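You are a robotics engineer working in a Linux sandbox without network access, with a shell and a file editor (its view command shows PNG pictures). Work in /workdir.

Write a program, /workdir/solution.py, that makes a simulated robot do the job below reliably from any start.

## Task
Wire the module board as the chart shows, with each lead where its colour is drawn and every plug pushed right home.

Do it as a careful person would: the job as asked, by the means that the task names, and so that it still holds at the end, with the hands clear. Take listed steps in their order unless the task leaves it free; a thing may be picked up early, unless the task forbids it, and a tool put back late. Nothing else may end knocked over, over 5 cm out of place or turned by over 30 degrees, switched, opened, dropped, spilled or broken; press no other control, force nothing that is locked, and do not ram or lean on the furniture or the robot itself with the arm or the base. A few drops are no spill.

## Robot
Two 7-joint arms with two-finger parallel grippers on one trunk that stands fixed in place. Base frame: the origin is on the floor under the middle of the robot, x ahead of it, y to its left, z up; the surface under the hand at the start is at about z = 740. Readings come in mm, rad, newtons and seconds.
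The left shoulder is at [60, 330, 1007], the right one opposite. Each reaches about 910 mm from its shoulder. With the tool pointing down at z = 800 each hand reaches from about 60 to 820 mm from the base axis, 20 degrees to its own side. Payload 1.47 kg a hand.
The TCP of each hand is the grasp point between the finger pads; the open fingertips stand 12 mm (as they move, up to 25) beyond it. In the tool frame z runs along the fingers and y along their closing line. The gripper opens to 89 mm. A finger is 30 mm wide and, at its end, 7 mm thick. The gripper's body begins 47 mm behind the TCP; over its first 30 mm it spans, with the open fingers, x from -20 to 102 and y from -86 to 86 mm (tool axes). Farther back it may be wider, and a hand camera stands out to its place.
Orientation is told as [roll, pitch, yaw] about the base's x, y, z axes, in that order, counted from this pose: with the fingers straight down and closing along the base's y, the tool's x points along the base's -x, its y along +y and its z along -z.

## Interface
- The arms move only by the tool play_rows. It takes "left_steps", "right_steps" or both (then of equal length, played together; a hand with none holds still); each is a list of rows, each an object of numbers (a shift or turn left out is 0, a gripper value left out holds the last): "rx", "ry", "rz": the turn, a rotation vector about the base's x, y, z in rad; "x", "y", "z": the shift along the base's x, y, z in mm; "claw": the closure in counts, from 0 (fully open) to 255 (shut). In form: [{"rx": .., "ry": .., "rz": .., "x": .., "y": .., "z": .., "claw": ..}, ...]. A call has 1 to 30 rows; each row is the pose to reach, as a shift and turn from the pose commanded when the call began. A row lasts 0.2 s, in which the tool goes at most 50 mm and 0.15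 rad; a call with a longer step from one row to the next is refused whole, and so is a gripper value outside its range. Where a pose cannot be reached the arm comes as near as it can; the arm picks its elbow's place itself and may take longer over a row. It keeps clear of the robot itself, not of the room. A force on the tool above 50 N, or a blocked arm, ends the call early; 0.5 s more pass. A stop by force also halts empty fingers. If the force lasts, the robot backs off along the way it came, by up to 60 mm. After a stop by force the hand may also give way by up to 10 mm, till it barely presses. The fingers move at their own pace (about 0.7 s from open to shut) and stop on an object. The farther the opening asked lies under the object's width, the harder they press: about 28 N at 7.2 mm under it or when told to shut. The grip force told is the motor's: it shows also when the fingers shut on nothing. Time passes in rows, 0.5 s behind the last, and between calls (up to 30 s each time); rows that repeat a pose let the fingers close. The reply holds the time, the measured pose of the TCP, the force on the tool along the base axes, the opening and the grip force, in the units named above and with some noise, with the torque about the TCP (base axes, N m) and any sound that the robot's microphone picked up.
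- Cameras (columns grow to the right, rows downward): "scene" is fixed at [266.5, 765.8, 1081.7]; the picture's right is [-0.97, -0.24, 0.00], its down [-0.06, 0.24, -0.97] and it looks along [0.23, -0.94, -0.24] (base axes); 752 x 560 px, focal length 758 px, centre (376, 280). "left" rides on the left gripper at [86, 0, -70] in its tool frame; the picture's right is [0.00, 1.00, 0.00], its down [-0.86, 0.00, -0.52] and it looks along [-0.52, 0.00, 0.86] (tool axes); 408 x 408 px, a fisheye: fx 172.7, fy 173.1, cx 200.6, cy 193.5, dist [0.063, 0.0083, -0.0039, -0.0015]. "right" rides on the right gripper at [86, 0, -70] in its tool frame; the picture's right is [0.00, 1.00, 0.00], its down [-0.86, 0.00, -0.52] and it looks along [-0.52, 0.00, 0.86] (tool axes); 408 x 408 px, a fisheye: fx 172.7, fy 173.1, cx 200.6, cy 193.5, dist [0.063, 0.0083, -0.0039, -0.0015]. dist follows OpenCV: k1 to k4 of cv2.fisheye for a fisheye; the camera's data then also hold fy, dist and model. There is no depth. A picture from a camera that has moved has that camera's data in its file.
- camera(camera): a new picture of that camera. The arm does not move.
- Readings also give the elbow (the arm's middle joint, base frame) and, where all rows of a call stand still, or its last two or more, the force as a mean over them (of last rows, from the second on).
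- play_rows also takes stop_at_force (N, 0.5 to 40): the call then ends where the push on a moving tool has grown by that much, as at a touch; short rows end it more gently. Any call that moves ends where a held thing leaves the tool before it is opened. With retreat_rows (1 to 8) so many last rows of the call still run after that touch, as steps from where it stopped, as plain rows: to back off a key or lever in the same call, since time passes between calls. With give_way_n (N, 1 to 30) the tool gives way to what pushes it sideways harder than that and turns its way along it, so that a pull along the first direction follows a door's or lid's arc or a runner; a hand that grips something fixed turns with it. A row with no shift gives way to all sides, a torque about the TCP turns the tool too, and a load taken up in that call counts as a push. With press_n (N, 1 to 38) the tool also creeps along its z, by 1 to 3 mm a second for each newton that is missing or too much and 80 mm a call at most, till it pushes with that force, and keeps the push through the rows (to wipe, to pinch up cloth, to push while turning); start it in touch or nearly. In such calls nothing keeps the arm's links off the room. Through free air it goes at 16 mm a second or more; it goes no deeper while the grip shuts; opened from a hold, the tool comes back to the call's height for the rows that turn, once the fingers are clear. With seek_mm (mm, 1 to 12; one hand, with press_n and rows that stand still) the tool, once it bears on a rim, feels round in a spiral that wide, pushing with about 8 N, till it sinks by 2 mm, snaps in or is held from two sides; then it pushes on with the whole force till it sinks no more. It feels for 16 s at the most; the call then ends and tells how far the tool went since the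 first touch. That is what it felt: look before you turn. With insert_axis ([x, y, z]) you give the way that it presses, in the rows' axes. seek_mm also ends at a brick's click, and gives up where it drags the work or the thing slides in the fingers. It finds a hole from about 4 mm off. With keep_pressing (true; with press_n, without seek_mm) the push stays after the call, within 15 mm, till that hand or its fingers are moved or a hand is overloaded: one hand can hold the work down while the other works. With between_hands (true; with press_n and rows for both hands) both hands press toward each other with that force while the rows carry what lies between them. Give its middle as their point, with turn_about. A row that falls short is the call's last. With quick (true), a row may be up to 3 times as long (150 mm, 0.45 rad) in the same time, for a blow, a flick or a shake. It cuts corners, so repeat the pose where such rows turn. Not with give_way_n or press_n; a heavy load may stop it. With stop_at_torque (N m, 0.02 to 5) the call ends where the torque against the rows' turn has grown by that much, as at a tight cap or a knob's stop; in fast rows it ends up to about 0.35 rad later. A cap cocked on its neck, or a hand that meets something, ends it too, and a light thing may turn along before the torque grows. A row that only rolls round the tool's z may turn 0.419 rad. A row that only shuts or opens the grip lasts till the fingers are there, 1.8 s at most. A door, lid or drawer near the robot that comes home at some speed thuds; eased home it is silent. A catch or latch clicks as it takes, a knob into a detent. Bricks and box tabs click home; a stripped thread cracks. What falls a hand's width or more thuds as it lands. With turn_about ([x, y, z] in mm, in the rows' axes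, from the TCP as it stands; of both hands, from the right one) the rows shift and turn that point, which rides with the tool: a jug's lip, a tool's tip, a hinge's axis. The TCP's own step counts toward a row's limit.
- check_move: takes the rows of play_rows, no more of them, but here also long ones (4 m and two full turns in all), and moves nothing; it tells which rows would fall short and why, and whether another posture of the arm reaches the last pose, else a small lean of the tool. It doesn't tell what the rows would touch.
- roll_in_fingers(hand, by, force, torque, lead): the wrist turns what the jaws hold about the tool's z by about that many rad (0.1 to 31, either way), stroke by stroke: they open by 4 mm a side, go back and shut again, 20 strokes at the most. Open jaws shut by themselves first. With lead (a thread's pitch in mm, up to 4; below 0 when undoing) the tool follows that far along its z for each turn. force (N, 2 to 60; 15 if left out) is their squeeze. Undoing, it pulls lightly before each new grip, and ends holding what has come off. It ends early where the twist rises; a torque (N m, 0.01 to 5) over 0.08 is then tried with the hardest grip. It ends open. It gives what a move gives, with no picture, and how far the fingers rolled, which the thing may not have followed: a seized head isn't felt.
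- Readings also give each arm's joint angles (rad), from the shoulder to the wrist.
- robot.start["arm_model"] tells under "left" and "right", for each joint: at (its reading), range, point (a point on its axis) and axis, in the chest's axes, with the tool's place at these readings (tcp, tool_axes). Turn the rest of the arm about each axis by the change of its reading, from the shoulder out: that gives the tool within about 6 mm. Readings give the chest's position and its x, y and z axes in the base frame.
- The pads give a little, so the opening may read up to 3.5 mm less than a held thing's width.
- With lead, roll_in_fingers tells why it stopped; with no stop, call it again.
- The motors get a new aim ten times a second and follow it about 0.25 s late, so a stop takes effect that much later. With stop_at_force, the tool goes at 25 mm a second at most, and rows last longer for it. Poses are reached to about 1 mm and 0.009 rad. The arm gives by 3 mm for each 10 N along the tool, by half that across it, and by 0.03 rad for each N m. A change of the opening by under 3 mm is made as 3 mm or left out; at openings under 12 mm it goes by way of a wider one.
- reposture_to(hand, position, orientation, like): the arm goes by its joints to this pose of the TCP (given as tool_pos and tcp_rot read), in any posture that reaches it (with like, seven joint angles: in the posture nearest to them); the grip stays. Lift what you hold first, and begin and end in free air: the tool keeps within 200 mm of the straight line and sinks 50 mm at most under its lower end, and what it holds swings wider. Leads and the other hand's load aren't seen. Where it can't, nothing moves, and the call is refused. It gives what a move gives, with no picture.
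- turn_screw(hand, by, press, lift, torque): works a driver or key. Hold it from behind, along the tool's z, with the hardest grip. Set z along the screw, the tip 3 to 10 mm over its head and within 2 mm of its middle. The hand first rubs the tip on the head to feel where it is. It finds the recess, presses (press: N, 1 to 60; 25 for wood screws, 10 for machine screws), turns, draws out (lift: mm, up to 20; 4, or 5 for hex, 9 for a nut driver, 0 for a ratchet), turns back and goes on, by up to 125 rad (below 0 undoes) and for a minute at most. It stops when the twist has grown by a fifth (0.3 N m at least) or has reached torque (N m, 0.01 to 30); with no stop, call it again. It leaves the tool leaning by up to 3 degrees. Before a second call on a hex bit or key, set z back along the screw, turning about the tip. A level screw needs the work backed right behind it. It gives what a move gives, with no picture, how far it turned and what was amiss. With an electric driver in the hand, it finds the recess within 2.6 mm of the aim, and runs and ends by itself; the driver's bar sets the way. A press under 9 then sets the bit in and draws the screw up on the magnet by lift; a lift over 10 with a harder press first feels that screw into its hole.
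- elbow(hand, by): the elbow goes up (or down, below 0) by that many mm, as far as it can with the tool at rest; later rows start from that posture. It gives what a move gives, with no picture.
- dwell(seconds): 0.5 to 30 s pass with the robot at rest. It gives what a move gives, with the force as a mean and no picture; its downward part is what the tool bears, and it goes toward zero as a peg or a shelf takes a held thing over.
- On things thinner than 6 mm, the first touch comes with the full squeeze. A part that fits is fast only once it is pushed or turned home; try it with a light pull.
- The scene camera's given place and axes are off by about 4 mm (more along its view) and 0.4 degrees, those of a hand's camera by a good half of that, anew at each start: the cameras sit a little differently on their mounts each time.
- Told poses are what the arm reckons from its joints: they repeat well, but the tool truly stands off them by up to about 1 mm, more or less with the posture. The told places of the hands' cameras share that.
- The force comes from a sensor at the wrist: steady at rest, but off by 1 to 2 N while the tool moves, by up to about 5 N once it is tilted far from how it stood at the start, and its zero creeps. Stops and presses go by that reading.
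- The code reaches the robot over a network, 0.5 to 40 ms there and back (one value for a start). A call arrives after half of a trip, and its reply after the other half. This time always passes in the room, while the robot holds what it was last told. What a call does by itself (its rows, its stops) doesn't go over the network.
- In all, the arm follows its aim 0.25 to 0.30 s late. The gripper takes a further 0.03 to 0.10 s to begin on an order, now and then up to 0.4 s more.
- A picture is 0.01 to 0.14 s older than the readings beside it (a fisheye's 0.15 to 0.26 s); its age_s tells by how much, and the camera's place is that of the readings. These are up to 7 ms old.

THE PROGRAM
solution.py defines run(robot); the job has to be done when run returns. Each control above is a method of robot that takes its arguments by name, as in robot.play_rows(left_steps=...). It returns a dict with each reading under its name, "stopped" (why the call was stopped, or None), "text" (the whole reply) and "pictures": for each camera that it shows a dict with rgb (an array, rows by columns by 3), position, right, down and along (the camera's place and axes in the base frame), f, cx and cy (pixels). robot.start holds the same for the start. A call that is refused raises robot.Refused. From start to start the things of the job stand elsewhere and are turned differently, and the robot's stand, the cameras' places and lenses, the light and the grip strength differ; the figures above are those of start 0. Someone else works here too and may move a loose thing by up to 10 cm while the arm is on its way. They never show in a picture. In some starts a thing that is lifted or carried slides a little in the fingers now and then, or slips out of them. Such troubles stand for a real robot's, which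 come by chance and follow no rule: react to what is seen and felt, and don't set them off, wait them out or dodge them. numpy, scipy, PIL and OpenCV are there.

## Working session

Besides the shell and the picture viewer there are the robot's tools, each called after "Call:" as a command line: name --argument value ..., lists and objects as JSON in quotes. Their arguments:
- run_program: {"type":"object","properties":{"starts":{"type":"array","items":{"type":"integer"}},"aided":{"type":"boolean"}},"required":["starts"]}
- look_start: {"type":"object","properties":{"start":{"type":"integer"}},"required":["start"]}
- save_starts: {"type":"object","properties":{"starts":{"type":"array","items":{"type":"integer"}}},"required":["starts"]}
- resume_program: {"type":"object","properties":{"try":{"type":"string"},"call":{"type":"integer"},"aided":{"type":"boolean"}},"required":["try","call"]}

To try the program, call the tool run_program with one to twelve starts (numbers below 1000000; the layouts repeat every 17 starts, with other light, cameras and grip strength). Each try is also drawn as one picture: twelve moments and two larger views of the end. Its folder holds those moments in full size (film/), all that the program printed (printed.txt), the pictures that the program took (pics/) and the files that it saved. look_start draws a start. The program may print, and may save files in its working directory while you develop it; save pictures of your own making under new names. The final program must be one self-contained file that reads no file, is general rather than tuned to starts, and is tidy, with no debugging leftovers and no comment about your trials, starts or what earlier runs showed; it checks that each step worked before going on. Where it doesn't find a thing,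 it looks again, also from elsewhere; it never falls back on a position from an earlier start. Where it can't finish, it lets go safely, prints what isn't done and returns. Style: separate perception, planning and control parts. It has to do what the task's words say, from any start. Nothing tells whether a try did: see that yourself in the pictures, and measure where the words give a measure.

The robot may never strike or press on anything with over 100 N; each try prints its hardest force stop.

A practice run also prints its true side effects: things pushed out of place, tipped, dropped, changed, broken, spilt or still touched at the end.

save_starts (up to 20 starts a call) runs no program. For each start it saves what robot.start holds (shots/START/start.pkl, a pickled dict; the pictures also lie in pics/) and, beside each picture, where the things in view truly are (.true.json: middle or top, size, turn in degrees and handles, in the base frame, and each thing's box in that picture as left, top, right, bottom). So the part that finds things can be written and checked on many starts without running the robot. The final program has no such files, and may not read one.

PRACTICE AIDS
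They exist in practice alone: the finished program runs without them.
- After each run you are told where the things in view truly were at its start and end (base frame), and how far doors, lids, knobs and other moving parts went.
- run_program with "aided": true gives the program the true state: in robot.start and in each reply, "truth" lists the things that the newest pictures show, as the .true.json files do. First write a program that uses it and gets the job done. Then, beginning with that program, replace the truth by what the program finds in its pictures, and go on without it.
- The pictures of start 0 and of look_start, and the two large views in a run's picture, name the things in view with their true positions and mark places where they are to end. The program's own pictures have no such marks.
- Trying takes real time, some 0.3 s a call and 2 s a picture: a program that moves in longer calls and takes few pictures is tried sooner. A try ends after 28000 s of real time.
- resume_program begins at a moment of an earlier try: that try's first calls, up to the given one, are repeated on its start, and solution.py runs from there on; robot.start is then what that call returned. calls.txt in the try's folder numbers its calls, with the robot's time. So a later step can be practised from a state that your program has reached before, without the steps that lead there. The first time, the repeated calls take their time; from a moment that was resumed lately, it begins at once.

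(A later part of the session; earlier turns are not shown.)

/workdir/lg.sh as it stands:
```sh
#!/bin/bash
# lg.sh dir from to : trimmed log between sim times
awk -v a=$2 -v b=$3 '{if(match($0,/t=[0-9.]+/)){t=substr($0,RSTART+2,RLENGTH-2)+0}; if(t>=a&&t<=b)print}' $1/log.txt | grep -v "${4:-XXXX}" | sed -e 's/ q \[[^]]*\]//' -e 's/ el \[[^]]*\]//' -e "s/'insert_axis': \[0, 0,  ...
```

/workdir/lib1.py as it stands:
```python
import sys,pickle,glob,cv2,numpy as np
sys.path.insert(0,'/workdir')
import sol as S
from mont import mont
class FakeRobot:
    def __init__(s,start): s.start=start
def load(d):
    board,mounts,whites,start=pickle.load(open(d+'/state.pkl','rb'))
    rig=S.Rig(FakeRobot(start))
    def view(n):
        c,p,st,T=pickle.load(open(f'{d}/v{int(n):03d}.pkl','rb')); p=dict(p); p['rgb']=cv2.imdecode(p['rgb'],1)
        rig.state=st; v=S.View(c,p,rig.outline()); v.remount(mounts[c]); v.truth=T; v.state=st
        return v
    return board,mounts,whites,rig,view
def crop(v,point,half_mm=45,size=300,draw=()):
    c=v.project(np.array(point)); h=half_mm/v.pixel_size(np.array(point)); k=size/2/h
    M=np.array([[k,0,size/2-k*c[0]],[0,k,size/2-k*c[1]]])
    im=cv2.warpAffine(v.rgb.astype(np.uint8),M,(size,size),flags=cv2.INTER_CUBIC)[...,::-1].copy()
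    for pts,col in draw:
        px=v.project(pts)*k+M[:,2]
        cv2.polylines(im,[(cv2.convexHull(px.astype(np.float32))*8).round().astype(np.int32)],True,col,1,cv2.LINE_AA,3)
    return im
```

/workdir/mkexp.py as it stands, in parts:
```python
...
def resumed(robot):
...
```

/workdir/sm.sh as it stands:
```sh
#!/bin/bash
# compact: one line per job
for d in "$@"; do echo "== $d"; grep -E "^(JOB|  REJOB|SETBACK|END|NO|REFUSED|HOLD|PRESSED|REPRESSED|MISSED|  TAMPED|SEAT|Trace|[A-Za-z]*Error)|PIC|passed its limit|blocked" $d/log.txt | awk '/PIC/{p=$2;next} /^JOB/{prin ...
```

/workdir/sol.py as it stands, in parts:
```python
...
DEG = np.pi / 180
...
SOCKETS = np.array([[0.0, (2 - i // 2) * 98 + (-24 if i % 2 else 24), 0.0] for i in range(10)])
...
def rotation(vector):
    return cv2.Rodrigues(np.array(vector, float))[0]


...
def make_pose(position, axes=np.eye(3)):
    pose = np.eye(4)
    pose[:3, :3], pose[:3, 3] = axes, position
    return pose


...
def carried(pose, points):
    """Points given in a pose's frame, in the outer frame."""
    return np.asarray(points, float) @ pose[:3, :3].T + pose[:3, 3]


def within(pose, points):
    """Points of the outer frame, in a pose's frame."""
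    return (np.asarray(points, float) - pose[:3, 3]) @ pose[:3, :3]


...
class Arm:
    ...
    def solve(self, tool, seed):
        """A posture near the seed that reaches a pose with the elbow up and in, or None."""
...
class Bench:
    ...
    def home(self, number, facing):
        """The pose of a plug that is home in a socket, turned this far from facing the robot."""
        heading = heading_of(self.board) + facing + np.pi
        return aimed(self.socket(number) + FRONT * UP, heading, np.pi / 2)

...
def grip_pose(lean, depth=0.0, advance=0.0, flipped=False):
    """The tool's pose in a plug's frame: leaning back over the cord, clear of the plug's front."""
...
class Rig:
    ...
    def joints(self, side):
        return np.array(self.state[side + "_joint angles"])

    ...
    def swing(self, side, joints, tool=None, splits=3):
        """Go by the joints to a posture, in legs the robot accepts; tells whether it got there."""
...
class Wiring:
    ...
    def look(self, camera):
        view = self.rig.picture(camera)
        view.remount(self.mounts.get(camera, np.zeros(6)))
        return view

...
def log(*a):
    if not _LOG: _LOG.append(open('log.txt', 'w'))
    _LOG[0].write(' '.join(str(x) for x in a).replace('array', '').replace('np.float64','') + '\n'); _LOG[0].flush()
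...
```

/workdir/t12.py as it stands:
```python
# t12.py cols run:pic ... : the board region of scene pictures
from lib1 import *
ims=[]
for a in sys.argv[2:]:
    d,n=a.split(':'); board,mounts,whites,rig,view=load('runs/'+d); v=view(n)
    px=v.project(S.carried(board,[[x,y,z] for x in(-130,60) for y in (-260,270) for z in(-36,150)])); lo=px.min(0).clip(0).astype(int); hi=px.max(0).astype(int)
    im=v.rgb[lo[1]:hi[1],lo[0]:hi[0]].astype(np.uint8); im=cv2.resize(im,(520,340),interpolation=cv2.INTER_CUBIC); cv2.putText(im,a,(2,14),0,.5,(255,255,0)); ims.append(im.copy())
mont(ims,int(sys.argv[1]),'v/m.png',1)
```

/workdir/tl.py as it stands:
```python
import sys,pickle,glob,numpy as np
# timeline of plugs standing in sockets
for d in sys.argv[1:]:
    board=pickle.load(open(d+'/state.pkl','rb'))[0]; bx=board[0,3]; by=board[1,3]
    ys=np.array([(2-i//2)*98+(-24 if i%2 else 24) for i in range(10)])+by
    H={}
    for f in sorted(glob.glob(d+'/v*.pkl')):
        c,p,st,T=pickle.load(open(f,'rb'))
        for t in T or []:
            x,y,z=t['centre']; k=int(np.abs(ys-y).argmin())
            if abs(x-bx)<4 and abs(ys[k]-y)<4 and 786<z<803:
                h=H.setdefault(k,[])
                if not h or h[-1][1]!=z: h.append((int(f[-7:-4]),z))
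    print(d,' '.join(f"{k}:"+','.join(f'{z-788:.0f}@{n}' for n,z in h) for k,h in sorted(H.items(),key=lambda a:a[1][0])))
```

```bash
cd /workdir && W=200 ./sm.sh runs/019_start2 | head -120
```

```text
== runs/019_start2

#14 t=70 green [-175 -169 -29] h8 p-0 r lean22 d0 a-1 r0 o30 -> 8 f0 turn172 c4.1 |OK [-0.9 -0.4 0.1] T [0.2 -0.2 -0.6]
#19 t=128 green [-91 -162 -23] h-151 p19 l lean30 d5 a-2 r0 o30 -> 5 f0 turn-29 c0.8 |OK [0.4 -0.9 1.4] T [-0.3 -0.1 -0.2]
#24 t=183 blue [-99 -5 -29] h30 p-0 l lean30 d0 a-1 r0 o30 -> 3 f0 turn-210 c4.6 |OK [0.1 -0.3 -0.1] T [-0.6 -0.4 -0.6]
#36 t=268 blue
#38 t=304 red [-125 181 -29] h-10 p-0 l lean30 d0 a-1 r0 o30 -> 2 f30 turn-139 c4.6 |OK [0.6 -0.3 -0 ] T [-0.7 -0.2 -0.4]
#43 t=365 red [-49 306 -29] h77 p-0 l lean30 d0 a-1 r0 o30 -> 0 f30 turn134 c3.7 |OK [0.3 -0.8 -0.1] T [-0.1 -0.3 -0.1]
#48 t=429 blue [-200 72 -29] h143 p-0 l lean30 d0 a-1 r0 o30 -> 3 f15 turn53 c4.8 |OK [2.7 0.2 2.7] T [0.3 0 0.1]
#60 t=511 blue
#62 t=545 blue [-198 82 -27] h168 p10 l lean30 d5 a-2 r0 o30 -> 3 f15 turn27 c4.1 |OK [0.5 -0.2 5.5] T [-0.6 -0.2 -0.3]
#69 t=601 blue [-49 41 -29] h-107 p-0 l lean0 d0 a34 r0 o17 -> None f45 [-125 -19 -24] turn-28 c7.6 |MISSED [-0.6 0.2 -1 ] |SETBACK the plug is not between the fingers
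#75 t=626 blue [-49 40 -29] h-107 p-0 l lean0 d0 a34 FLIP r0 o17 -> None f45 [-125 -20 -24] turn-28 c8.4 |MISSED [-0.4 0.3 0.3] |SETBACK the plug is not between the fingers
#81 t=655 blue
#85 t=682 blue [-81 30 -27] h-127 p13 l lean22 d5 a-2 r0 o30 -> 6 f0 turn-53 c1.9 |OK [0.1 -2.1 2.2] T [-0.5 -0.2 -2.1]
#90 t=740 black [-130 132 -29] h-12 p-0 l lean30 d0 a-1 r0 o30 -> 7 f0 turn192 c7.4 |OK [-0.4 -1 1.1] T [-0.5 -0.1 -0 ]
#95 t=797 black [-74 -162 -25] h164 p18 r lean30 d2 a-2 r0 o30 -> 9 f-15 turn2 c1.4 |PRESSED False False [3 -3 5.4] |SETBACK the plug did not find its socket
#102 t=868 black
#106 t=903 black [-94 -163 -26] h153 p15 r lean30 d5 a-2 r0 o30 -> 9 f-15 turn12 c1.0 |OK [1.1 -1.6 2.8] T [-0.4 -0.7 -0.3]
#113 t=962 yellow
#117 t=996 yellow [-188 21 -29] h-166 p-0 l lean44 d0 a6 r0 o22 -> 4 f15 turn1 c12.7 |PRESSED False True [2 0.9 7.7] | TAMPED False False [2.8 0.6 -4.4] | TAMPED False False [1.8 0.1 -5 ] | TAMPED Fal
#122 t=1139 yellow [-169 25 -27] h165 p13 l lean30 d5 a-2 r0 o30 -> 1 f15 turn30 c1.7 |OK [1.6 -1.4 1.6] T [-0.4 -0.5 -1.8] S0:7.9/0.8 S1:7.9/0.73 S2:8.2/0.8 S3:7.4/0.73 S4:4.5/0.72 S5:9.2/0.67 S6:5.4
```

View /workdir/v/m.png

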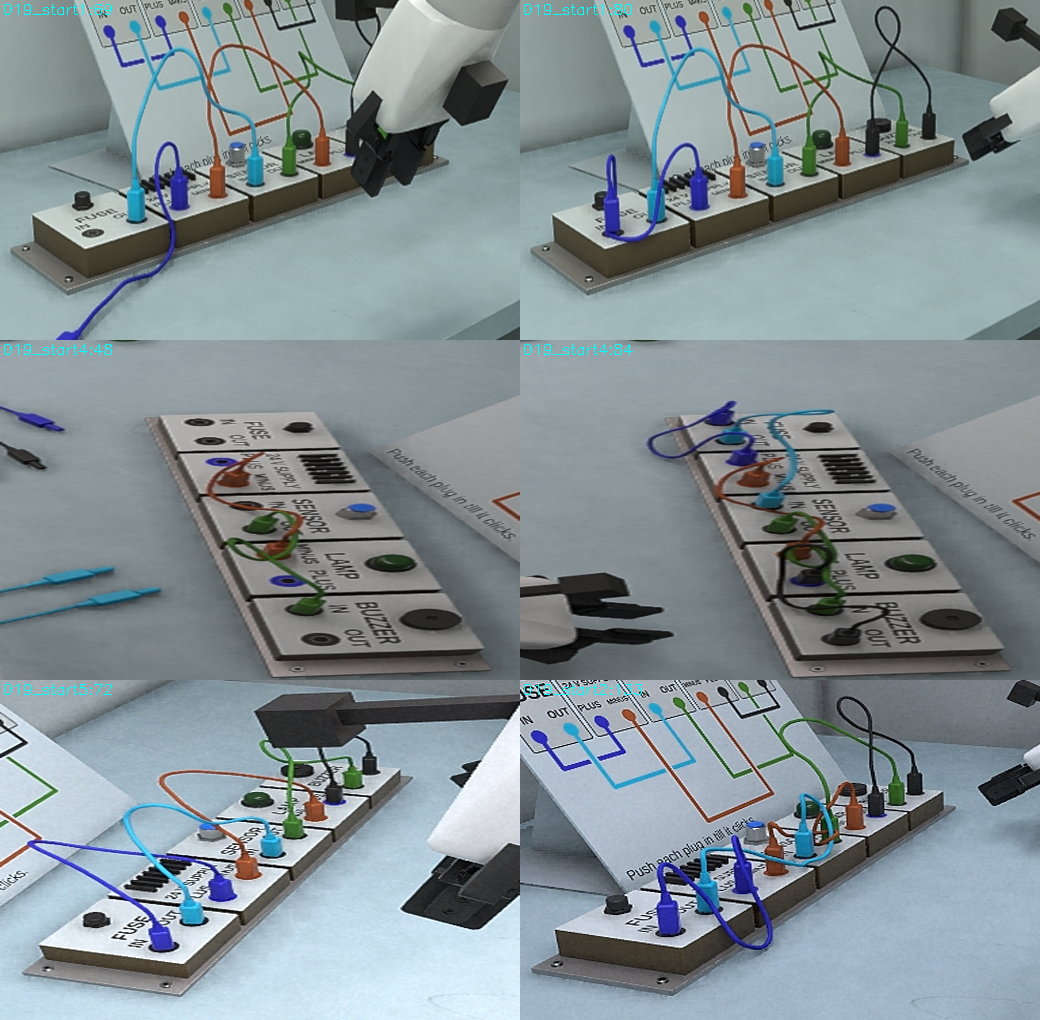

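```bash
cd /workdir && sed -i 's/ims.append(im.copy())/ims.append(im[...,::-1].copy())/' t12.py && grep -c '::-1' t12.py; cat mont.py | head -20; grep -n "def mont" -A8 lib1.py lib0.py | head -30; ./lg.sh runs/019_start2 995 1140 "swing\|PIC" | cut -c1-150 | head -70
```

```text
1
import sys,cv2,numpy as np
def mont(ims,cols,out,scale=1.0):
    ims=[cv2.resize(i,None,fx=scale,fy=scale,interpolation=cv2.INTER_CUBIC if scale>1 else cv2.INTER_AREA) for i in ims]
    h=max(i.shape[0] for i in ims);w=max(i.shape[1] for i in ims)
    rows=(len(ims)+cols-1)//cols
    M=np.zeros((rows*h,cols*w,3),np.uint8)
    for k,i in enumerate(ims):
        M[k//cols*h:k//cols*h+i.shape[0],k%cols*w:k%cols*w+i.shape[1]]=i
    cv2.imwrite(out,M)
if __name__=='__main__':
    mont([cv2.imread(f) for f in sys.argv[4:]],int(sys.argv[2]),sys.argv[1],float(sys.argv[3]))
JOB t=996 yellow [-188. 21. -29.] h-166 p-0 l lean44 d0 a6 r0 o22 -> 4 f15 turn1 c12.9
CLOSE yellow [-188. 21. -29.] h-166 p-0 m0.87 err [0.5 0.7 -0.4] tilt 89
 REJOB t=1002 yellow [-188. 21. -29.] h-166 p-0 l lean44 d0 a6 r0 o22 -> 4 f15 turn1 c12.7
CLOSE yellow [-188. 21. -29.] h-166 p-0 m0.85 err [0.5 0.6 -0.4] tilt 89
 REJOB t=1004 yellow [-188. 21. -29.] h-166 p-0 l lean44 d0 a6 r0 o22 -> 4 f15 turn1 c12.7
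 t=1007.1 l rows2 [426. 73.4 815.] F [-1.95 1.48 -0.1] g22.4 
 t=1008.0 l rows1 [426.1 74.1 794.2] F [-1.9 1.4 0.2] g22.4 
 t=1009.6 l rows5 [426.7 73.3 769.8] F [-2. 1.7 0.] g22.4 {'stop_at_force': 6} 
 t=1010.7 l rows2 [426.7 73.3 769.7] F [-2.11 1.65 -0.03] g14.0 
 t=1013.1 l rows6 [426.3 73.7 815.4] F [-2.1 1.6 -0.4] g14.0 {'stop_at_force': 12} 
 HOLD2 g14.0 est [0. -0. 0.] [-0. -0.] m0.00 true [0.3 0.1 0.8] tilt 0
 t=1023.2 l rows4 [580.1 67.7 817.9] F [0.7 -2.5 -1.] g14.0 {'stop_at_force': 6} 
 t=1035.3 l rows7 [577.6 67.7 806.4] F [0.47 -1.94 6.41] g14.0 {'press_n': 12.0, 'seek_mm': 6} went [-2.6, -0.1, -5.3]|STOP sank
 t=1036.5 l rows3 [578.2 67.8 807.1] F [-0.79 -1.64 2.08] g14.0 
 t=1037.7 l rows3 [578.3 67.5 806.9] F [-3.11 0.06 8.9] g14.0 
 t=1038.8 l rows3 [578.6 68. 806.4] F [-3.24 0.59 13.06] g14.0 
 t=1040.0 l rows3 [578.4 68. 806.] F [-4.14 0.66 17.54] g14.0 
 t=1041.2 l rows3 [578.7 68.1 806.1] F [-1.19 -0.41 16.57] g14.0 
 t=1042.3 l rows3 [579.5 68.3 806.4] F [-1.12 -0.68 17.73] g14.0 
 t=1043.5 l rows3 [580.8 68.6 806.9] F [0.36 -1.58 17.42] g14.0 
 t=1044.7 l rows3 [579.3 67.1 805.8] F [-0.75 -0.01 20.23] g14.0 
 t=1045.8 l rows3 [578.9 69. 806.] F [1.56 -2.67 16.75] g14.0 
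 t=1047.0 l rows3 [578. 67.8 805.1] F [-0.45 -1.25 20.72] g14.0 
 t=1048.2 l rows3 [578.5 67.8 805.6] F [-1.73 -0.43 22.3] g14.0 
 t=1049.3 l rows3 [579.8 68.5 806.] F [-0.84 -1.36 22.47] g14.0 
 t=1050.5 l rows3 [580.9 68.8 806.6] F [-0.59 -0.88 23.93] g14.0 
 t=1051.7 l rows3 [581.8 69. 807.] F [0.16 -2.56 22.75] g14.0 
 t=1053.2 l rows5 [581.7 68.9 807.5] F [0.91 -2.67 2.93] g14.0 
PRESSED False True [2. 0.9 7.7]
 t=1054.4 l rows3 [582.1 68.3 807.5] F [-1.68 1.3 3.92] g14.0 
 t=1055.6 l rows3 [581.5 69. 807.7] F [4.2 -6.38 1.25] g14.0 
 t=1056.7 l rows3 [581.6 68.7 807.8] F [0.43 -2.71 3.35] g14.0 
 t=1058.3 l rows2 [581.4 68.8 808.] F [0.76 -1.7 -0.43] g25.6 
 t=1059.6 l rows3 [584. 69.5 807.4] F [0.7 -2.6 -1.2] g26.0 {'stop_at_force': 10} 
 t=1061.8 l rows2 [583.9 69.1 807.2] F [0.91 -3.37 -1.33] g14.0 
 t=1062.9 l rows3 [583.8 69.3 808.5] F [1.51 -3.78 -4.01] g14.0 
 t=1064.1 l rows3 [583.9 69. 812.5] F [-0.6 -2.54 -0.31] g14.0 
 t=1065.2 l rows3 [583.6 68.8 810.4] F [-1.58 -1.63 5.09] g14.0 
 t=1066.4 l rows3 [583.6 69.1 807.1] F [-0.99 -2.25 5.58] g14.0 
 t=1067.6 l rows3 [583.9 69. 806.7] F [-2.61 -1.53 10.54] g14.0 
 t=1068.8 l rows3 [583.5 68.8 806.2] F [-4.79 0.03 16.39] g14.0 
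 t=1069.9 l rows3 [583.8 69. 806.] F [-2.78 -0.65 17.48] g14.0 
 t=1071.1 l rows3 [585.1 69.4 805.9] F [-1.02 -1.1 16.54] g14.0 
 t=1072.3 l rows3 [586.2 69.8 806.3] F [-0.92 -1.22 17.08] g14.0 
 t=1073.4 l rows3 [584.9 68. 805.5] F [-1.68 -1.46 20.63] g14.0 
 t=1074.6 l rows3 [584.4 70.4 805.4] F [1. -2.05 18.31] g14.0 
 t=1075.8 l rows3 [582.9 68.8 804.5] F [0.33 -2.43 19.08] g14.0 
 t=1076.9 l rows3 [583.6 68.8 804.7] F [-1.73 -1.47 23.11] g14.0 
 t=1078.1 l rows3 [585.1 69.7 805.4] F [-0.61 -1.89 22.84] g14.0 
 t=1079.3 l rows3 [586. 69.6 805.7] F [-1.39 -0.69 24.16] g14.0 
 t=1080.4 l rows3 [586.8 69.7 806.2] F [-1.03 -1.4 24.24] g14.0 
 t=1082.0 l rows5 [586.6 69.8 806.2] F [-0.78 -2.28 3.6] g14.0 
 TAMPED False False [2.8 0.6 -4.4]
 t=1083.6 l rows2 [586.8 70.2 807.] F [0.76 -2.08 0.82] g25.6 
 t=1084.3 l rows1 [582.8 69.3 806.8] F [0.9 -2.5 -1.2] g26.0 {'stop_at_force': 10} 
 t=1086.5 l rows2 [582.9 68.9 807.7] F [0.81 -2.73 -1.16] g14.4 
 t=1087.7 l rows3 [583. 69. 808.4] F [1.44 -3.19 -3.05] g14.4 
 t=1088.8 l rows3 [583.2 69.1 811.1] F [0.87 -2.97 -4.12] g14.4 
 t=1090.0 l rows3 [583.3 68.7 808.9] F [-1.47 -1.91 1.26] g14.4 
 t=1091.2 l rows3 [583. 68.7 807.9] F [-4.01 -0.54 6.62] g14.0 
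 t=1092.3 l rows3 [583.3 68.7 807.] F [-2.87 -0.86 9.51] g14.0 
 t=1093.5 l rows3 [583.2 68.7 805.1] F [-3.91 -0.9 13.43] g14.0 
 t=1094.7 l rows3 [583.5 68.7 805.1] F [-4. -0.15 17.45] g14.0 
 t=1095.9 l rows3 [584.2 68.9 805.3] F [-2.58 -0.41 18.] g14.0 
 t=1097.0 l rows3 [585.3 69.2 805.6] F [-0.65 -1.48 15.6] g14.0 
 t=1098.2 l rows3 [584.1 67.9 805.] F [-1.45 -1.04 21.04] g14.0 
 t=1099.4 l rows3 [583.9 69.8 804.9] F [0.27 -2.76 17.6] g14.0 
 t=1100.5 l rows3 [582.3 68.7 803.7] F [1.14 -2.28 19.3] g14.0 
 t=1101.7 l rows3 [583.1 68.2 804.1] F [-2.2 -0.69 23.77] g14.0 
 t=1102.9 l rows3 [584.5 69.1 804.9] F [-0.71 -1.85 23.3] g14.0 
```

```bash
cd /workdir && ./lg.sh runs/019_start2 225 300 "swing\|rows" | head -40; ./lg.sh runs/019_start2 470 690 "swing\|rows\|PIC" | grep -v "SURVEY [ygb][erl][lea]" | head -60
```

```text
 TAMPED True True [-0.6 -0.4 -0.6]
 PIC 28 left
 PIC 29 scene
SURVEY red [-117. 226. -29.] h-10 p-0 m0.84 err [-0.6 0.5 -0.4] tilt 90
SURVEY red [-126. 180. -29.] h-10 p-0 m0.83 err [-0.7 0.4 -0.4] tilt 90
SURVEY yellow [-133. 6. -26.] h-104 p13 m0.85 err [1.1 1. 0.2] tilt 79
SURVEY yellow [-177. 16. -29.] h-121 p-0 m0.82 err [1.5 0.3 -1.4] tilt 84
SURVEY blue [-37. 40. -29.] h-62 p31 m0.66 err [1.4 -13.9 -5.] tilt 73
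SURVEY black [-131. 132. -29.] h-12 p-0 m0.78 err [-1.3 0.8 -0.4] tilt 90
SURVEY black [-140. 88. -29.] h-13 p-0 m0.68 err [-2. 0.4 -0.4] tilt 90
 PIC 30 left
 PIC 31 scene
SURVEY red [-117. 226. -29.] h-10 p-0 m0.83 err [-0.5 0.6 -0.4] tilt 90
SURVEY red [-126. 181. -29.] h-10 p-0 m0.82 err [-0.6 0.5 -0.4] tilt 90
SURVEY yellow [-134. 6. -26.] h-105 p11 m0.84 err [0.8 0.6 0.3] tilt 79
SURVEY yellow [-177. 16. -29.] h-120 p-0 m0.81 err [1.2 0.4 -1.4] tilt 84
SURVEY blue [-37. 55. -25.] h-108 p7 m0.75 err [1.3 0.9 -1.2] tilt 73
SURVEY black [-131. 132. -29.] h-12 p-0 m0.75 err [-1. 0.8 -0.4] tilt 90
SURVEY black [-140. 88. -29.] h-13 p-0 m0.69 err [-2. 0.4 -0.4] tilt 90
 PIC 32 left
 PIC 33 left
 PIC 34 left
 PIC 35 left
 PIC 36 scene
SURVEY red [-118. 226. -29.] h-10 p-0 m0.82 err [-0.7 0.8 -0.4] tilt 90
SURVEY red [-126. 181. -29.] h-10 p-0 m0.80 err [-1. 0.6 -0.4] tilt 90
SURVEY yellow [-134. 6. -26.] h-105 p12 m0.83 err [0.7 1. 0.3] tilt 79
SURVEY yellow [-177. 16. -29.] h-120 p-0 m0.82 err [1. 0.7 -1.4] tilt 84
SURVEY blue [-37. 55. -26.] h-106 p14 m0.83 err [1.5 1.2 -2.4] tilt 73
SURVEY black [-131. 132. -29.] h-12 p-0 m0.72 err [-1.2 0.8 -0.4] tilt 90
SURVEY black [-141. 88. -29.] h-13 p-0 m0.65 err [-2.7 0.7 -0.4] tilt 90
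JOB t=268 blue [0. 74. 12.] h-180 p90 r lean30 d5 a-8 r0 o26 -> None f-45 [-200. 74. -24.] turn-45 c2.8
PRESSED True True [2.7 0.2 2.7]
 TAMPED True True [0.3 0. 0.1]
SURVEY blue [-39. 42. -29.] h-88 p-0 m0.80 err [-0.2 2.1 -0.4] tilt 90
SURVEY blue [-39. 42. -29.] h-88 p-0 m0.84 err [0. 2.1 -0.4] tilt 90
SURVEY blue [-39. 42. -29.] h-88 p-0 m0.84 err [-0. 2. -0.4] tilt 90
JOB t=511 blue [0. 74. 12.] h-165 p90 l lean30 d5 a-8 r0 o26 -> None f0 [-200. 74. -24.] turn-15 c1.6
SURVEY blue [-197. 82. -26.] h168 p8 m0.86 err [1. 0.8 0.2] tilt 81
SURVEY blue [-54. 42. -29.] h-81 p-0 m0.83 err [-0.6 1.7 -0.4] tilt 90
JOB t=545 blue [-197. 82. -26.] h168 p8 l lean30 d5 a-2 r0 o30 -> 3 f15 turn27 c6.1
CLOSE blue [-198. 82. -27.] h168 p10 m0.84 err [0.7 1. -0.4] tilt 81
 REJOB t=553 blue [-198. 82. -27.] h168 p10 l lean30 d5 a-2 r0 o30 -> 3 f15 turn27 c4.1
CLOSE blue [-198. 82. -27.] h168 p10 m0.85 err [0.6 0.9 -0.7] tilt 81
 REJOB t=555 blue [-198. 82. -27.] h168 p10 l lean30 d5 a-2 r0 o30 -> 3 f15 turn27 c4.1
 HOLD2 g14.0 est [-0. 0. 0.] [-0. -0.] m0.00 true [5.1 -0.2 -0.1] tilt 1
PRESSED True True [0.5 -0.2 5.5]
 TAMPED True True [-0.6 -0.2 -0.3]
SURVEY blue [-48. 41. -29.] h-108 p-0 m0.83 err [1.1 1.8 -0.4] tilt 89
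SURVEY blue [-48. 41. -29.] h-107 p-0 m0.83 err [0.8 1.8 -0.4] tilt 89
JOB t=601 blue [-48. 41. -29.] h-107 p-0 l lean0 d0 a34 r0 o17 -> None f45 [-125. -19. -24.] turn-28 c7.7
CLOSE blue [-49. 41. -29.] h-107 p-0 m0.87 err [0.7 1.7 -0.4] tilt 89
 REJOB t=606 blue [-49. 41. -29.] h-107 p-0 l lean0 d0 a34 r0 o17 -> None f45 [-125. -19. -24.] turn-28 c7.6
CLOSE blue [-49. 41. -29.] h-107 p-0 m0.89 err [0.7 1.7 -0.4] tilt 89
 REJOB t=610 blue [-49. 41. -29.] h-107 p-0 l lean0 d0 a34 r0 o17 -> None f45 [-125. -19. -24.] turn-28 c7.6
MISSED [-0.6 0.2 -1.]
SETBACK the plug is not between the fingers
SURVEY blue [-49. 40. -29.] h-108 p-0 m0.83 err [0.6 1.1 -1.4] tilt 87
SURVEY blue [-49. 40. -29.] h-107 p-0 m0.83 err [0.5 1.1 -1.4] tilt 87
JOB t=626 blue [-49. 40. -29.] h-107 p-0 l lean0 d0 a33 FLIP r0 o17 -> None f45 [-125. -20. -24.] turn-28 c8.5
CLOSE blue [-49. 40. -29.] h-107 p-0 m0.83 err [0.2 1.3 -1.4] tilt 87
 REJOB t=635 blue [-49. 40. -29.] h-107 p-0 l lean0 d0 a34 FLIP r0 o17 -> None f45 [-125. -20. -24.] turn-28 c8.4
CLOSE blue [-49. 40. -29.] h-107 p-0 m0.86 err [-0. 1.4 -1.4] tilt 87
 REJOB t=638 blue [-49. 40. -29.] h-107 p-0 l lean0 d0 a34 FLIP r0 o17 -> None f45 [-125. -20. -24.] turn-28 c8.4
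MISSED [-0.4 0.3 0.3]
SETBACK the plug is not between the fingers
SURVEY blue [-49. 41. -29.] h-109 p-0 m0.83 err [1.3 1.6 -1.4] tilt 87
SURVEY blue [-49. 41. -29.] h-108 p-0 m0.83 err [1. 1.6 -1.4] tilt 87
JOB t=655 blue [-49. 41. -29.] h-108 p-0 l lean0 d0 a34 r0 o17 -> None f45 [-125. -19. -24.] turn-27 c9.3
CLOSE blue [-49. 41. -29.] h-107 p-0 m0.86 err [0.8 1.5 -1.4] tilt 87
 REJOB t=660 blue [-49. 41. -29.] h-107 p-0 l lean0 d0 a33 r0 o17 -> None f45 [-125. -19. -24.] turn-27 c9.2
CLOSE blue [-49. 40. -29.] h-107 p-0 m0.89 err [0.9 1.5 -1.4] tilt 87
 REJOB t=663 blue [-49. 40. -29.] h-107 p-0 l lean0 d0 a33 r0 o17 -> None f45 [-125. -20. -24.] turn-28 c9.1
SURVEY blue [-81. 30. -27.] h-127 p10 m0.76 err [1. 1. -0.1] tilt 79
JOB t=682 blue [-81. 30. -27.] h-127 p10 l lean14 d5 a-2 r0 o30 -> 6 f0 turn-53 c8.8
CLOSE blue [-81. 30. -27.] h-127 p12 m0.85 err [1. 0.9 -0.1] tilt 79
 REJOB t=688 blue [-81. 30. -27.] h-127 p12 l lean22 d2 a-2 r0 o30 -> 6 f0 turn-53 c2.0
CLOSE blue [-81. 30. -27.] h-127 p13 m0.87 err [1. 0.8 -0.3] tilt 79
 REJOB t=690 blue [-81. 30. -27.] h-127 p13 l lean22 d5 a-2 r0 o30 -> 6 f0 turn-53 c1.9
```

```bash
cd /workdir && python3 tl.py runs/019_start2; ./lg.sh runs/019_start2 995 1220 | grep -E "heard|TAMP|REPR|SEAT|PIC|JOB" | cut -c1-170; ./lg.sh runs/019_start2 610 682 "swing\|PIC\|SURVEY\|CLOSE" | cut -c1-170
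```

```text
runs/019_start2 8:0@18 5:0@23 3:0@28 2:0@42 0:0@47 6:0@89 7:0@94 9:0@110 4:0@121 1:0@126
JOB t=996 yellow [-188. 21. -29.] h-166 p-0 l lean44 d0 a6 r0 o22 -> 4 f15 turn1 c12.9
 PIC 118 left
 REJOB t=1002 yellow [-188. 21. -29.] h-166 p-0 l lean44 d0 a6 r0 o22 -> 4 f15 turn1 c12.7
 PIC 119 left
 REJOB t=1004 yellow [-188. 21. -29.] h-166 p-0 l lean44 d0 a6 r0 o22 -> 4 f15 turn1 c12.7
 PIC 120 left
 TAMPED False False [2.8 0.6 -4.4]
 TAMPED False False [1.8 0.1 -5.]
 t=1121.2 l rows3 [584.1 68.8 806.7] F [-1.66 -1.94 9.87] g14.0 heard: snap
 TAMPED False True [0.2 -0.6 -3.9]
 TAMPED True True [-0.5 0. -2.9]
 PIC 121 left
 PIC 122 scene
JOB t=1139 yellow [-169. 25. -27.] h166 p11 l lean30 d5 a-2 r0 o30 -> 1 f15 turn29 c1.7
 PIC 123 left
 REJOB t=1143 yellow [-169. 25. -27.] h166 p12 l lean30 d5 a-2 r0 o30 -> 1 f15 turn30 c1.7
 PIC 124 left
 REJOB t=1145 yellow [-169. 25. -27.] h165 p13 l lean30 d5 a-2 r0 o30 -> 1 f15 turn30 c1.7
 PIC 125 left
 t=1175.7 l rows3 [585.7 216. 807.2] F [3.65 -3.73 11.1] g14.0 heard: snap
 TAMPED True True [-0.4 -0.5 -1.8]
 PIC 126 left
 PIC 127 scene
SEAT 0 red 7.9 0.8
SEAT 1 yellow 7.9 0.73
SEAT 2 red 8.2 0.8
 PIC 128 left
 PIC 129 scene
SEAT 3 blue 7.4 0.73
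SEAT 4 yellow 4.5 0.72
SEAT 5 green 9.2 0.67
 PIC 130 right
 PIC 131 scene
SEAT 6 blue 5.4 0.81
SEAT 7 black 4.9 0.77
 PIC 132 right
 PIC 133 scene
SEAT 8 green 1.3 0.8
SEAT 9 black 0.3 0.77
 REJOB t=610 blue [-49. 41. -29.] h-107 p-0 l lean0 d0 a34 r0 o17 -> None f45 [-125. -19. -24.] turn-28 c7.6
 t=612.6 l rows2 [545.6 63.3 811.4] F [0.56 -0.27 -1.03] g16.8 
 t=613.4 l rows1 [545.7 63.1 791.6] F [0.7 -0.3 -0.8] g16.8 
 t=615.0 l rows5 [545.5 63.9 766.1] F [0.5 -0.3 -1.] g16.8 {'stop_at_force': 6} 
 t=616.1 l rows2 [544.9 63.6 765.6] F [0.46 -0.33 -1.05] g14.0 
 t=617.3 l rows2 [544.9 63.6 765.6] F [0.46 -0.41 -1.11] g16.8 
MISSED [-0.6 0.2 -1.]
 t=618.3 l rows2 [545.8 63.7 811.5] F [0.4 -0.3 -1.1] g16.8 
SETBACK the plug is not between the fingers
JOB t=626 blue [-49. 40. -29.] h-107 p-0 l lean0 d0 a33 FLIP r0 o17 -> None f45 [-125. -20. -24.] turn-28 c8.5
 REJOB t=635 blue [-49. 40. -29.] h-107 p-0 l lean0 d0 a34 FLIP r0 o17 -> None f45 [-125. -20. -24.] turn-28 c8.4
 REJOB t=638 blue [-49. 40. -29.] h-107 p-0 l lean0 d0 a34 FLIP r0 o17 -> None f45 [-125. -20. -24.] turn-28 c8.4
 t=640.6 l rows1 [544.6 62.4 790.3] F [0.5 -0.2 -1.1] g16.8 
 t=642.1 l rows5 [544.2 63.4 766.9] F [0.4 -0.2 -1.] g16.8 {'stop_at_force': 6} 
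 t=643.3 l rows2 [544.2 63.4 766.8] F [0.29 -0.29 -0.9] g14.0 
 t=644.5 l rows2 [544.2 63.4 766.9] F [0.33 -0.3 -0.99] g16.8 
MISSED [-0.4 0.3 0.3]
 t=645.6 l rows2 [544.7 63.4 811.5] F [0.4 -0.5 -1.] g16.8 
SETBACK the plug is not between the fingers
JOB t=655 blue [-49. 41. -29.] h-108 p-0 l lean0 d0 a34 r0 o17 -> None f45 [-125. -19. -24.] turn-27 c9.3
 REJOB t=660 blue [-49. 41. -29.] h-107 p-0 l lean0 d0 a33 r0 o17 -> None f45 [-125. -19. -24.] turn-27 c9.2
 REJOB t=663 blue [-49. 40. -29.] h-107 p-0 l lean0 d0 a33 r0 o17 -> None f45 [-125. -20. -24.] turn-28 c9.1
 t=666.2 l rows1 [544.3 63.2 789.7] F [0.6 -0.5 -1.1] g16.8 
 t=667.8 l rows5 [545. 63. 767.] F [0.3 -0.3 -0.9] g16.8 {'stop_at_force': 6} 
 t=669.0 l rows2 [545.1 62.9 767.4] F [0.23 -0.37 -0.27] g8.0 
 t=671.3 l rows6 [543.5 63.7 811.7] F [0.6 -0.4 -1.4] g8.0 {'stop_at_force': 12} 
 t=676.7 l rows6 [456.6 10.1 771.6] F [0.7 -0.2 -1.2] g8.0 {'stop_at_force': 4} 
 t=677.9 l rows2 [456.6 10.1 771.6] F [0.53 -0.27 -1.01] g29.5 
 t=679.0 l rows3 [456.5 10.7 841.3] F [0.4 0.2 -1.4] g29.5 
JOB t=682 blue [-81. 30. -27.] h-127 p10 l lean14 d5 a-2 r0 o30 -> 6 f0 turn-53 c8.8
```

```bash
cd /workdir && cat vw.py | head -20; cat t11.py; cat lib1.py; cat mkexp.py; cat x2.py | head -60; python3 -c "import mujoco" ; pip list 2>/dev/null | head -40
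```

```text
import sys,pickle,cv2,numpy as np
from mont import mont
d=sys.argv[1]; cols=int(sys.argv[2]); sc=float(sys.argv[3]); ims=[]
for n in sys.argv[4:]:
    c,p,st,T=pickle.load(open(f'{d}/v{int(n):03d}.pkl','rb')); im=cv2.imdecode(p['rgb'],1)[...,::-1].copy()
    if c=='scene': im=cv2.resize(im,None,fx=408/560,fy=408/560,interpolation=cv2.INTER_AREA)
    cv2.putText(im,n,(2,14),0,.5,(0,255,255)); ims.append(im)
mont(ims,cols,'v/m.png',sc)
# t11.py run pic:socket ... : crops of seated plugs with the home outline
from lib1 import *
ims=[]
for a in sys.argv[1:]:
    d,n,k=a.split(':'); board,mounts,whites,rig,view=load('runs/'+d); b=S.Bench(board); v=view(n); h=b.home(int(k),0)
    ims.append(crop(v,h[:3,3],38,300)); ims.append(crop(v,h[:3,3],38,300,[(S.carried(h,p),(0,255,255)) for p in S.PLUG_PARTS[:3:2]]))
mont(ims,6,'v/m.png',1)
import sys,pickle,glob,cv2,numpy as np
sys.path.insert(0,'/workdir')
import sol as S
from mont import mont
class FakeRobot:
    def __init__(s,start): s.start=start
def load(d):
    board,mounts,whites,start=pickle.load(open(d+'/state.pkl','rb'))
    rig=S.Rig(FakeRobot(start))
    def view(n):
        c,p,st,T=pickle.load(open(f'{d}/v{int(n):03d}.pkl','rb')); p=dict(p); p['rgb']=cv2.imdecode(p['rgb'],1)
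        rig.state=st; v=S.View(c,p,rig.outline()); v.remount(mounts[c]); v.truth=T; v.state=st
        return v
    return board,mounts,whites,rig,view
def crop(v,point,half_mm=45,size=300,draw=()):
    c=v.project(np.array(point)); h=half_mm/v.pixel_size(np.array(point)); k=size/2/h
    M=np.array([[k,0,size/2-k*c[0]],[0,k,size/2-k*c[1]]])
    im=cv2.warpAffine(v.rgb.astype(np.uint8),M,(size,size),flags=cv2.INTER_CUBIC)[...,::-1].copy()
    for pts,col in draw:
        px=v.project(pts)*k+M[:,2]
        cv2.polylines(im,[(cv2.convexHull(px.astype(np.float32))*8).round().astype(np.int32)],True,col,1,cv2.LINE_AA,3)
    return im
import sys,subprocess,pickle
# mkexp.py rundir body.py : solution.py = library + embedded state + experiment body
subprocess.run(['python3','build.py'])
st=open(sys.argv[1]+'/state.pkl','rb').read()
src=open('sol.py').read()+'\nSTATE=pickle.loads(%r)\n'%st+'''
def resumed(robot):
    board,mounts,whites,start=STATE
    now=robot.start
    class P:
        Refused=robot.Refused
        def __getattr__(s,k): return getattr(robot,k)
    p=P(); p.start=start
    w=Wiring(p); w.rig.state=now if 'time' in now and 'left_tool_pos' in now else robot.dwell(seconds=0.5)
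    w.bench=Bench(board,('red','yellow','red','blue','yellow','green','blue','black','green','black')); w.mounts=mounts; w.whites=whites
    return w
'''+open(sys.argv[2]).read()+'''
_exp=run
def run(robot):
    try: _exp(robot)
    except Exception: log(traceback.format_exc()); print('CRASH',traceback.format_exc()[-400:])
'''
open('solution.py','w').write(src)
def run(robot):
    w=resumed(robot); rig=w.rig; side='right'; top=rig.tool(side); j0=rig.joints(side)
    sock=w.bench.socket(8)
    def truth():
        T=_truth(robot.camera(camera='scene')); q=min((t for t in T if t['name']=='green plug'),key=lambda t:distance(t['centre'],sock+[0,0,20])); return (q['centre'],q.get('tilt'))
    def tr(tag,pic=False):
        t=rig.tool(side); s=rig.state
        txt='|'.join(l for l in s['text'].split('\n') if 'heard' in l)[:110]
        log('X',tag,(t[:3,3]-top[:3,3]).round(1),(rotation_vector(t[:3,:3]@top[:3,:3].T)/DEG).round(1),'F',rig.force(side).round(1),'T',s[side+'_wrist_torque'][:2],truth() if pic else '',txt)
    def turned(pose,point,deg):
        R=rotation([0,deg*DEG,0]); return make_pose(point+R@(pose[:3,3]-point),R@pose[:3,:3])
    for pre,gain in ((0,0),(0,0)):
        start=turned(shifted(top,-14.5*UP),sock,pre)
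        rig.swing(side,j0,shifted(start,14.5*UP)); rig.rest(); idle=rig.force(side); tr('TOP %s %s'%(pre,gain),True)
        rig.slide(side,start,step=4,stop_at_force=6); rig.seek(side); tr('seek')
        p0=rig.tool(side); aim=np.zeros(6); n=rig.sounds[SNAP]
        for k in range(18):
            f=rig.force(side)-idle
            if rig.sounds[SNAP]>n or f[2]>38: break
            d=np.r_[np.clip(0.25*f[:2],-1.5,1.5),-2.5,0,gain*3.2*DEG,0]
            d[:3]+=np.cross(d[3:],rig.tool(side)[:3,3]-(sock-[0,0,6]))
            aim+=d
            rig.play(side,[dict(zip(('x','y','z','rx','ry','rz'),floats(d)))]*3)
            tr(" push",k%2==1)
        log('X  last force',f.round(1)); tr(' end',True)
        now=rig.tool(side); d=np.r_[now[:3,3]-p0[:3,3],0,0,0]-aim
        rig.play(side,[dict(zip(('x','y','z','rx','ry','rz'),floats(d*t))) for t in (0.3,0.6,0.9,0.9,0.9)]); tr(' eased')
        for k in range(16):
            f=rig.force(side)-idle
            if rig.tool(side)[2,3]>top[2,3]-15: break
            rig.nudge(side,np.r_[np.clip(0.25*f[:2],-1.5,1.5),2.5])
```

```bash
cd /workdir && W=150 ./sm.sh runs/019_start1 runs/019_start4 runs/019_start5 | sed -e 's/ |OK.*//' ; head -3 runs/019_start1/calls.txt; cat build.py
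```

```text
== runs/019_start1

#14 t=75 green [-152 -212 -29] h-10 p-0 r lean30 d0 a-1 r0 o30 -> 8 f30 turn-140 c3.5
#19 t=132 green [-84 -165 -22] h-175 p26 l lean30 d5 a-2 r0 o30 -> 5 f-0 turn-6 c0.5 |SETBACK the plug is held back
#23 t=159 green [-82 -165 -20] h-178 p27 l lean30 d5 a-2 r0 o30 -> 5 f-0 turn-2 c2.9
#28 t=224 blue [-143 -3 -29] h-18 p-0 l lean30 d0 a-1 r0 o30 -> 3 f30 turn-133 c4.6
#35 t=288 blue
#39 t=322 blue [-124 -6 -24] h-169 p21 l lean30 d5 a-2 r0 o30 -> 6 f-0 turn-11 c0.4 |PRESSED False True [5.9 1.5 10.1] | TAMPED False False [1.9 0.7 -
#44 t=435 yellow [-111 -112 -29] h-24 p-0 l lean30 d0 a-1 r0 o30 -> 4 f-0 turn-156 c3.8
#49 t=494 yellow [-83 -30 -25] h-133 p16 l lean22 d5 a-2 r0 o30 -> 1 f30 turn-17 c1.8
#54 t=558 black [-112 125 -29] h-2 p-0 l lean30 d0 a-1 r0 o30 -> 7 f-0 turn182 c5.2
#59 t=617 black [-94 -167 -25] h173 p14 r lean30 d5 a-2 r0 o30 -> 9 f-0 turn7 c0.8
#64 t=686 red [-159 196 -29] h-11 p-0 l lean30 d0 a-1 r0 o30 -> 2 f15 turn-154 c4.2
#69 t=744 red [-122 317 -29] h122 p-0 l lean30 d0 a-1 r0 o30 -> 0 f-30 turn27 c2.3

== runs/019_start4

#14 t=71 red [-173 177 -29] h16 p-0 l lean22 d0 a-1 r0 o30 -> 0 f30 turn-166 c5.2
#26 t=164 red
#28 t=196 green [-184 -156 -29] h10 p-0 r lean30 d0 a-1 r0 o30 -> 8 f-30 turn140 c4.0
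#33 t=255 green [-85 -177 -21] h168 p24 r lean30 d5 a-2 r0 o30 -> 5 f0 turn12 c0.4
#38 t=314 blue [-89 -36 -29] h4 p-0 l lean30 d0 a-1 r0 o30 -> 3 f30 turn-154 c3.7
#43 t=377 blue [-90 44 -24] h-148 p21 l lean30 d5 a-2 r0 o30 -> 6 f0 turn-32 c0.5
#48 t=436 yellow [-97 -128 -29] h27 p-0 r lean30 d0 a-1 r0 o30 -> 4 f0 turn-207 c4.2
#53 t=501 yellow [-96 44 -24] h-163 p20 l lean30 d5 a-2 r0 o30 -> 1 f15 turn-2 c0.9
#58 t=559 black [-161 149 -29] h-69 p-0 l lean30 d0 a-1 r0 o30 -> 7 f0 turn-111 c5.1
#63 t=615 black [-86 58 -29] h120 p-0 r lean14 d0 a-1 r0 o30 -> 9 f-15 turn45 c3.9
#68 t=674 red [-125 -31 -29] h-120 p-0 l lean30 d0 a-1 r0 o30 -> 2 f15 turn-45 c3.2
#73 t=732 red [-89 271 -29] h83 p-0 l lean36 d0 a-1 r0 o30 -> 0 f-30 turn67 c3.5

== runs/019_start5

#14 t=71 blue [-140 -23 -29] h-5 p-0 l lean30 d0 a-1 r0 o30 -> 3 f-0 turn-175 c4.7
#19 t=131 blue [-100 38 -22] h175 p24 r lean30 d5 a-2 r0 o30 -> 6 f-0 turn5 c0.7
#24 t=193 red [-165 193 -29] h-36 p-0 l lean30 d0 a-1 r0 o30 -> 0 f30 turn-114 c3.3
#29 t=253 red [-92 206 -23] h168 p23 l lean30 d5 a-2 r0 o30 -> 2 f-15 turn-3 c0.7
#34 t=315 green [-90 -204 -29] h1 p-0 r lean30 d0 a-1 r0 o30 -> 8 f-15 turn164 c4.1
#41 t=376 green [-36 -258 -20] h-157 p28 r lean30 d2 a5 r0 o30 -> 5 f-0 turn-23 c5.0 |PRESSED False True [-2.2 2 4.5] | TAMPED False True [-0.2 0.4 -4
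#46 t=476 yellow [-134 -133 -29] h-11 p-0 r lean30 d0 a-1 r0 o30 -> 4 f-0 turn-169 c4.3
#51 t=533 yellow [-106 -46 -29] h-136 p-0 l lean14 d0 a-1 r0 o30 -> 1 f15 turn-29 c3.6
#56 t=589 black [-120 112 -29] h-15 p-0 l lean30 d0 a-1 r0 o30 -> 7 f-0 turn195 c6.5
#61 t=647 black [-104 -160 -25] h173 p15 r lean30 d5 a-2 r0 o30 -> 9 f15 turn22 c1.2

1 1.6 s play_rows
2 2.9 s play_rows
3 3.9 s dwell
import sys,glob,re
final='final' in sys.argv
out=''
for f in sorted(glob.glob('/workdir/src/p[0-9].py')):
    out+=open(f).read()
if final:
    out=''.join(l for l in out.splitlines(True) if '#DBG' not in l)
else:
    out+=open('/workdir/src/dbg.py').read()
open('/workdir/sol.py','w').write(out)
if 'put' in sys.argv or final: open('/workdir/solution.py','w').write(out)
```

```bash
cd /workdir && ./lg.sh runs/019_start1 744 775 "XXX" | cut -c1-120 | head -30; awk '$2>750 && $2<775' runs/019_start1/calls.txt | tr '\n' ';'; echo; ./lg.sh runs/019_start4 377 400 | cut -c1-120 | grep -v "PIC\|CLOSE" | head -20;  awk '$2>385 && $2<400' runs/019_start4/calls.txt | tr '\n' ';'; python3 t12.py 2 019_start4:43 019_start4:48 019_start4:33 019_start4:38
```

```text
JOB t=744 red [-122. 316. -29.] h122 p-0 l lean30 d0 a-1 r0 o30 -> 0 f-30 turn28 c2.3
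 t=745.7 l swing [390.1 173.1 935.7] F [0.2 0.2 0.5] g30.0 dq0.07 
 t=748.2 l swing [614.6 79.1 1034.5] F [0.5 -0.2 0.6] g30.0 dq0.04 
 t=751.4 l swing [521.7 401.1 941.2] F [0. 0.6 0.2] g30.0 dq0.01 
 t=752.3 l swing [540.8 401.4 880.7] F [-0.5 0.1 0.1] g30.0 dq0.03 
 PIC 70 left
CLOSE red [-122. 317. -29.] h122 p-0 m0.81 err [1.7 -1.7 0.1] tilt 90
 REJOB t=753 red [-122. 317. -29.] h122 p-0 l lean30 d0 a-1 r0 o30 -> 0 f-30 turn28 c2.3
 t=755.4 l swing [540.8 402.9 816.8] F [-0.2 0.2 0.4] g30.0 dq0.02 
 PIC 71 left
CLOSE red [-122. 317. -29.] h122 p-0 m0.78 err [1.7 -1.4 0.1] tilt 90
 REJOB t=756 red [-122. 317. -29.] h122 p-0 l lean30 d0 a-1 r0 o30 -> 0 f-30 turn27 c2.3
 t=757.6 l swing [540.9 402.8 816.8] F [-0.4 0.4 0.3] g30.0 dq0.02 
 t=758.3 l rows1 [540.2 402.6 795.4] F [-0.4 0.6 0.4] g30.0 
 t=759.9 l rows5 [540.8 403. 770.6] F [-0.1 0.6 0.7] g30.0 {'stop_at_force': 6} 
 t=761.0 l rows2 [540.1 402.4 770.6] F [-0.25 0.43 0.38] g14.0 
 t=763.4 l rows6 [540.6 402.6 816.2] F [-0.3 0.7 0.3] g14.0 {'stop_at_force': 12} 
 t=764.7 l swing [531.5 388.5 836.4] F [0.2 0.7 0.2] g14.0 dq0.03 
 t=766.8 l swing [520.4 374.8 847.2] F [0.5 0.4 0.3] g14.0 dq0.06 
 t=768.5 l swing [510.5 380. 838.2] F [0.4 -0.1 0.4] g14.0 dq0.04 
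 t=770.3 l swing [577.1 331.7 853.8] F [0.4 -0.1 0.3] g14.0 dq0.07 
 t=772.0 l swing [632.6 331.6 836.6] F [0.1 0. 0.4] g14.0 dq0.01 
 PIC 72 left
 HOLD2 g14.0 est [0. 0. -0.] [-0. 0.] m0.00 true [3. 1.2 1.] tilt 1
566 751.4 s reposture_to;567 752.3 s reposture_to;568 753.3 s dwell;569 753.3 s camera;570 755.4 s reposture_to;571 756.4 s dwell;572 756.4 s camera;573 757.6 s reposture_to;574 758.3 s play_rows;575 759.9 s play_rows;576 761.0 s play_rows;577 763.4 s play_rows;578 764.7 s reposture_to;579 766.8 s reposture_to;580 768.5 s reposture_to;581 770.3 s reposture_to;582 772.0 s reposture_to;583 773.0 s dwell;584 773.0 s camera;585 774.1 s dwell;
JOB t=377 blue [-89. 44. -24.] h-147 p21 l lean30 d5 a-2 r0 o30 -> 6 f0 turn-33 c0.5
 t=380.8 l swing [505.2 111.2 886.8] F [0.1 0.5 0.4] g29.9 dq0.08 
 t=382.0 l swing [550.3 84.1 883.5] F [-0.3 -0.1 -0.1] g29.9 dq0.03 
 REJOB t=383 blue [-90. 44. -24.] h-148 p20 l lean30 d5 a-2 r0 o30 -> 6 f0 turn-32 c0.5
 t=384.3 l swing [563.2 92.7 820.5] F [-0.3 0. -0.5] g29.9 dq0.02 
 REJOB t=385 blue [-90. 44. -24.] h-148 p21 l lean30 d5 a-2 r0 o30 -> 6 f0 turn-32 c0.5
 t=386.5 l swing [562.2 92.7 820.8] F [-0.2 0.2 0.1] g29.9 dq0.02 
 t=387.2 l rows1 [566.8 93.6 801.] F [0. 0.3 0.2] g29.9 
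 t=388.8 l rows5 [571.7 98.8 776.6] F [-0.2 0.2 0.] g29.9 {'stop_at_force': 6} 
 t=390.1 l rows2 [570.7 98.5 776.7] F [-0.11 0. -0.08] g14.1 
 t=392.5 l rows6 [561.8 91.8 820.3] F [0.1 0.2 -0.6] g14.1 {'stop_at_force': 12} 
 t=393.8 l swing [542.8 61. 835.7] F [0.2 0.7 -0.4] g14.1 dq0.01 
 t=395.5 l swing [522.2 30.6 845.6] F [0.9 0.9 -0.1] g14.1 dq0.02 
 t=397.1 l swing [513.1 30.8 838.3] F [0.9 1. 0.] g14.1 dq0.04 
 t=399.0 l swing [578. -25. 856.5] F [0.8 1.1 0.1] g14.1 dq0.03 
 t=399.9 l swing [633.1 -24.9 838.1] F [0.7 1.3 -0.2] g14.1 dq0.04 
 HOLD2 g14.1 est [-0. 0. 0.] [-0. -0.] m0.00 true [0.2 -0.5 1.] tilt 3
279 385.3 s dwell;280 385.3 s camera;281 386.5 s reposture_to;282 387.2 s play_rows;283 388.8 s play_rows;284 390.1 s play_rows;285 392.5 s play_rows;286 393.8 s reposture_to;287 395.5 s reposture_to;288 397.1 s reposture_to;289 399.0 s reposture_to;290 399.9 s reposture_to;
```

```bash
cd /workdir && cat > x3.py <<'EOF'
def run(robot):
    w=resumed(robot); rig=w.rig; side='left'; b=w.bench; arm=rig.arms[side]
    A,B,depth=CASE
    grip=grip_pose(30,depth); s=np.sign(SOCKETS[B,1]-SOCKETS[A,1]); yA=SOCKETS[A,1]; yB=SOCKETS[B,1]
    def P(x,y,z,roll=0,facing=0):
        R=b.board[:3,:3]@rotation([s*roll*DEG,0,0])@b.board[:3,:3].T@b.home(B,facing*DEG)[:3,:3]
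        return make_pose(carried(b.board,[x,y,z]),R)
    def go(p,pic=True):
        tool=p@grip; j=arm.solve(tool,rig.joints(side))
        if j is None: log('X no IK',within(b.board,p[:3,3]).round()); return
        rig.swing(side,j,tool)
        if pic: w.look('scene')
    w.look('scene')
    go(P(-120,(yA+yB)/2,55))
    go(P(-90,yA+s*110,170,45))
    go(P(-30,yA+s*150,200,80))
    go(P(0,yA+s*170,140,45))
    go(P(0,yB+s*10,90,15))
    go(P(0,yB,46,0))
    w.look(side)
CASE=(2,0,0)
EOF
python3 mkexp.py runs/019_start1 x3.py
```

```text
(no output)
```

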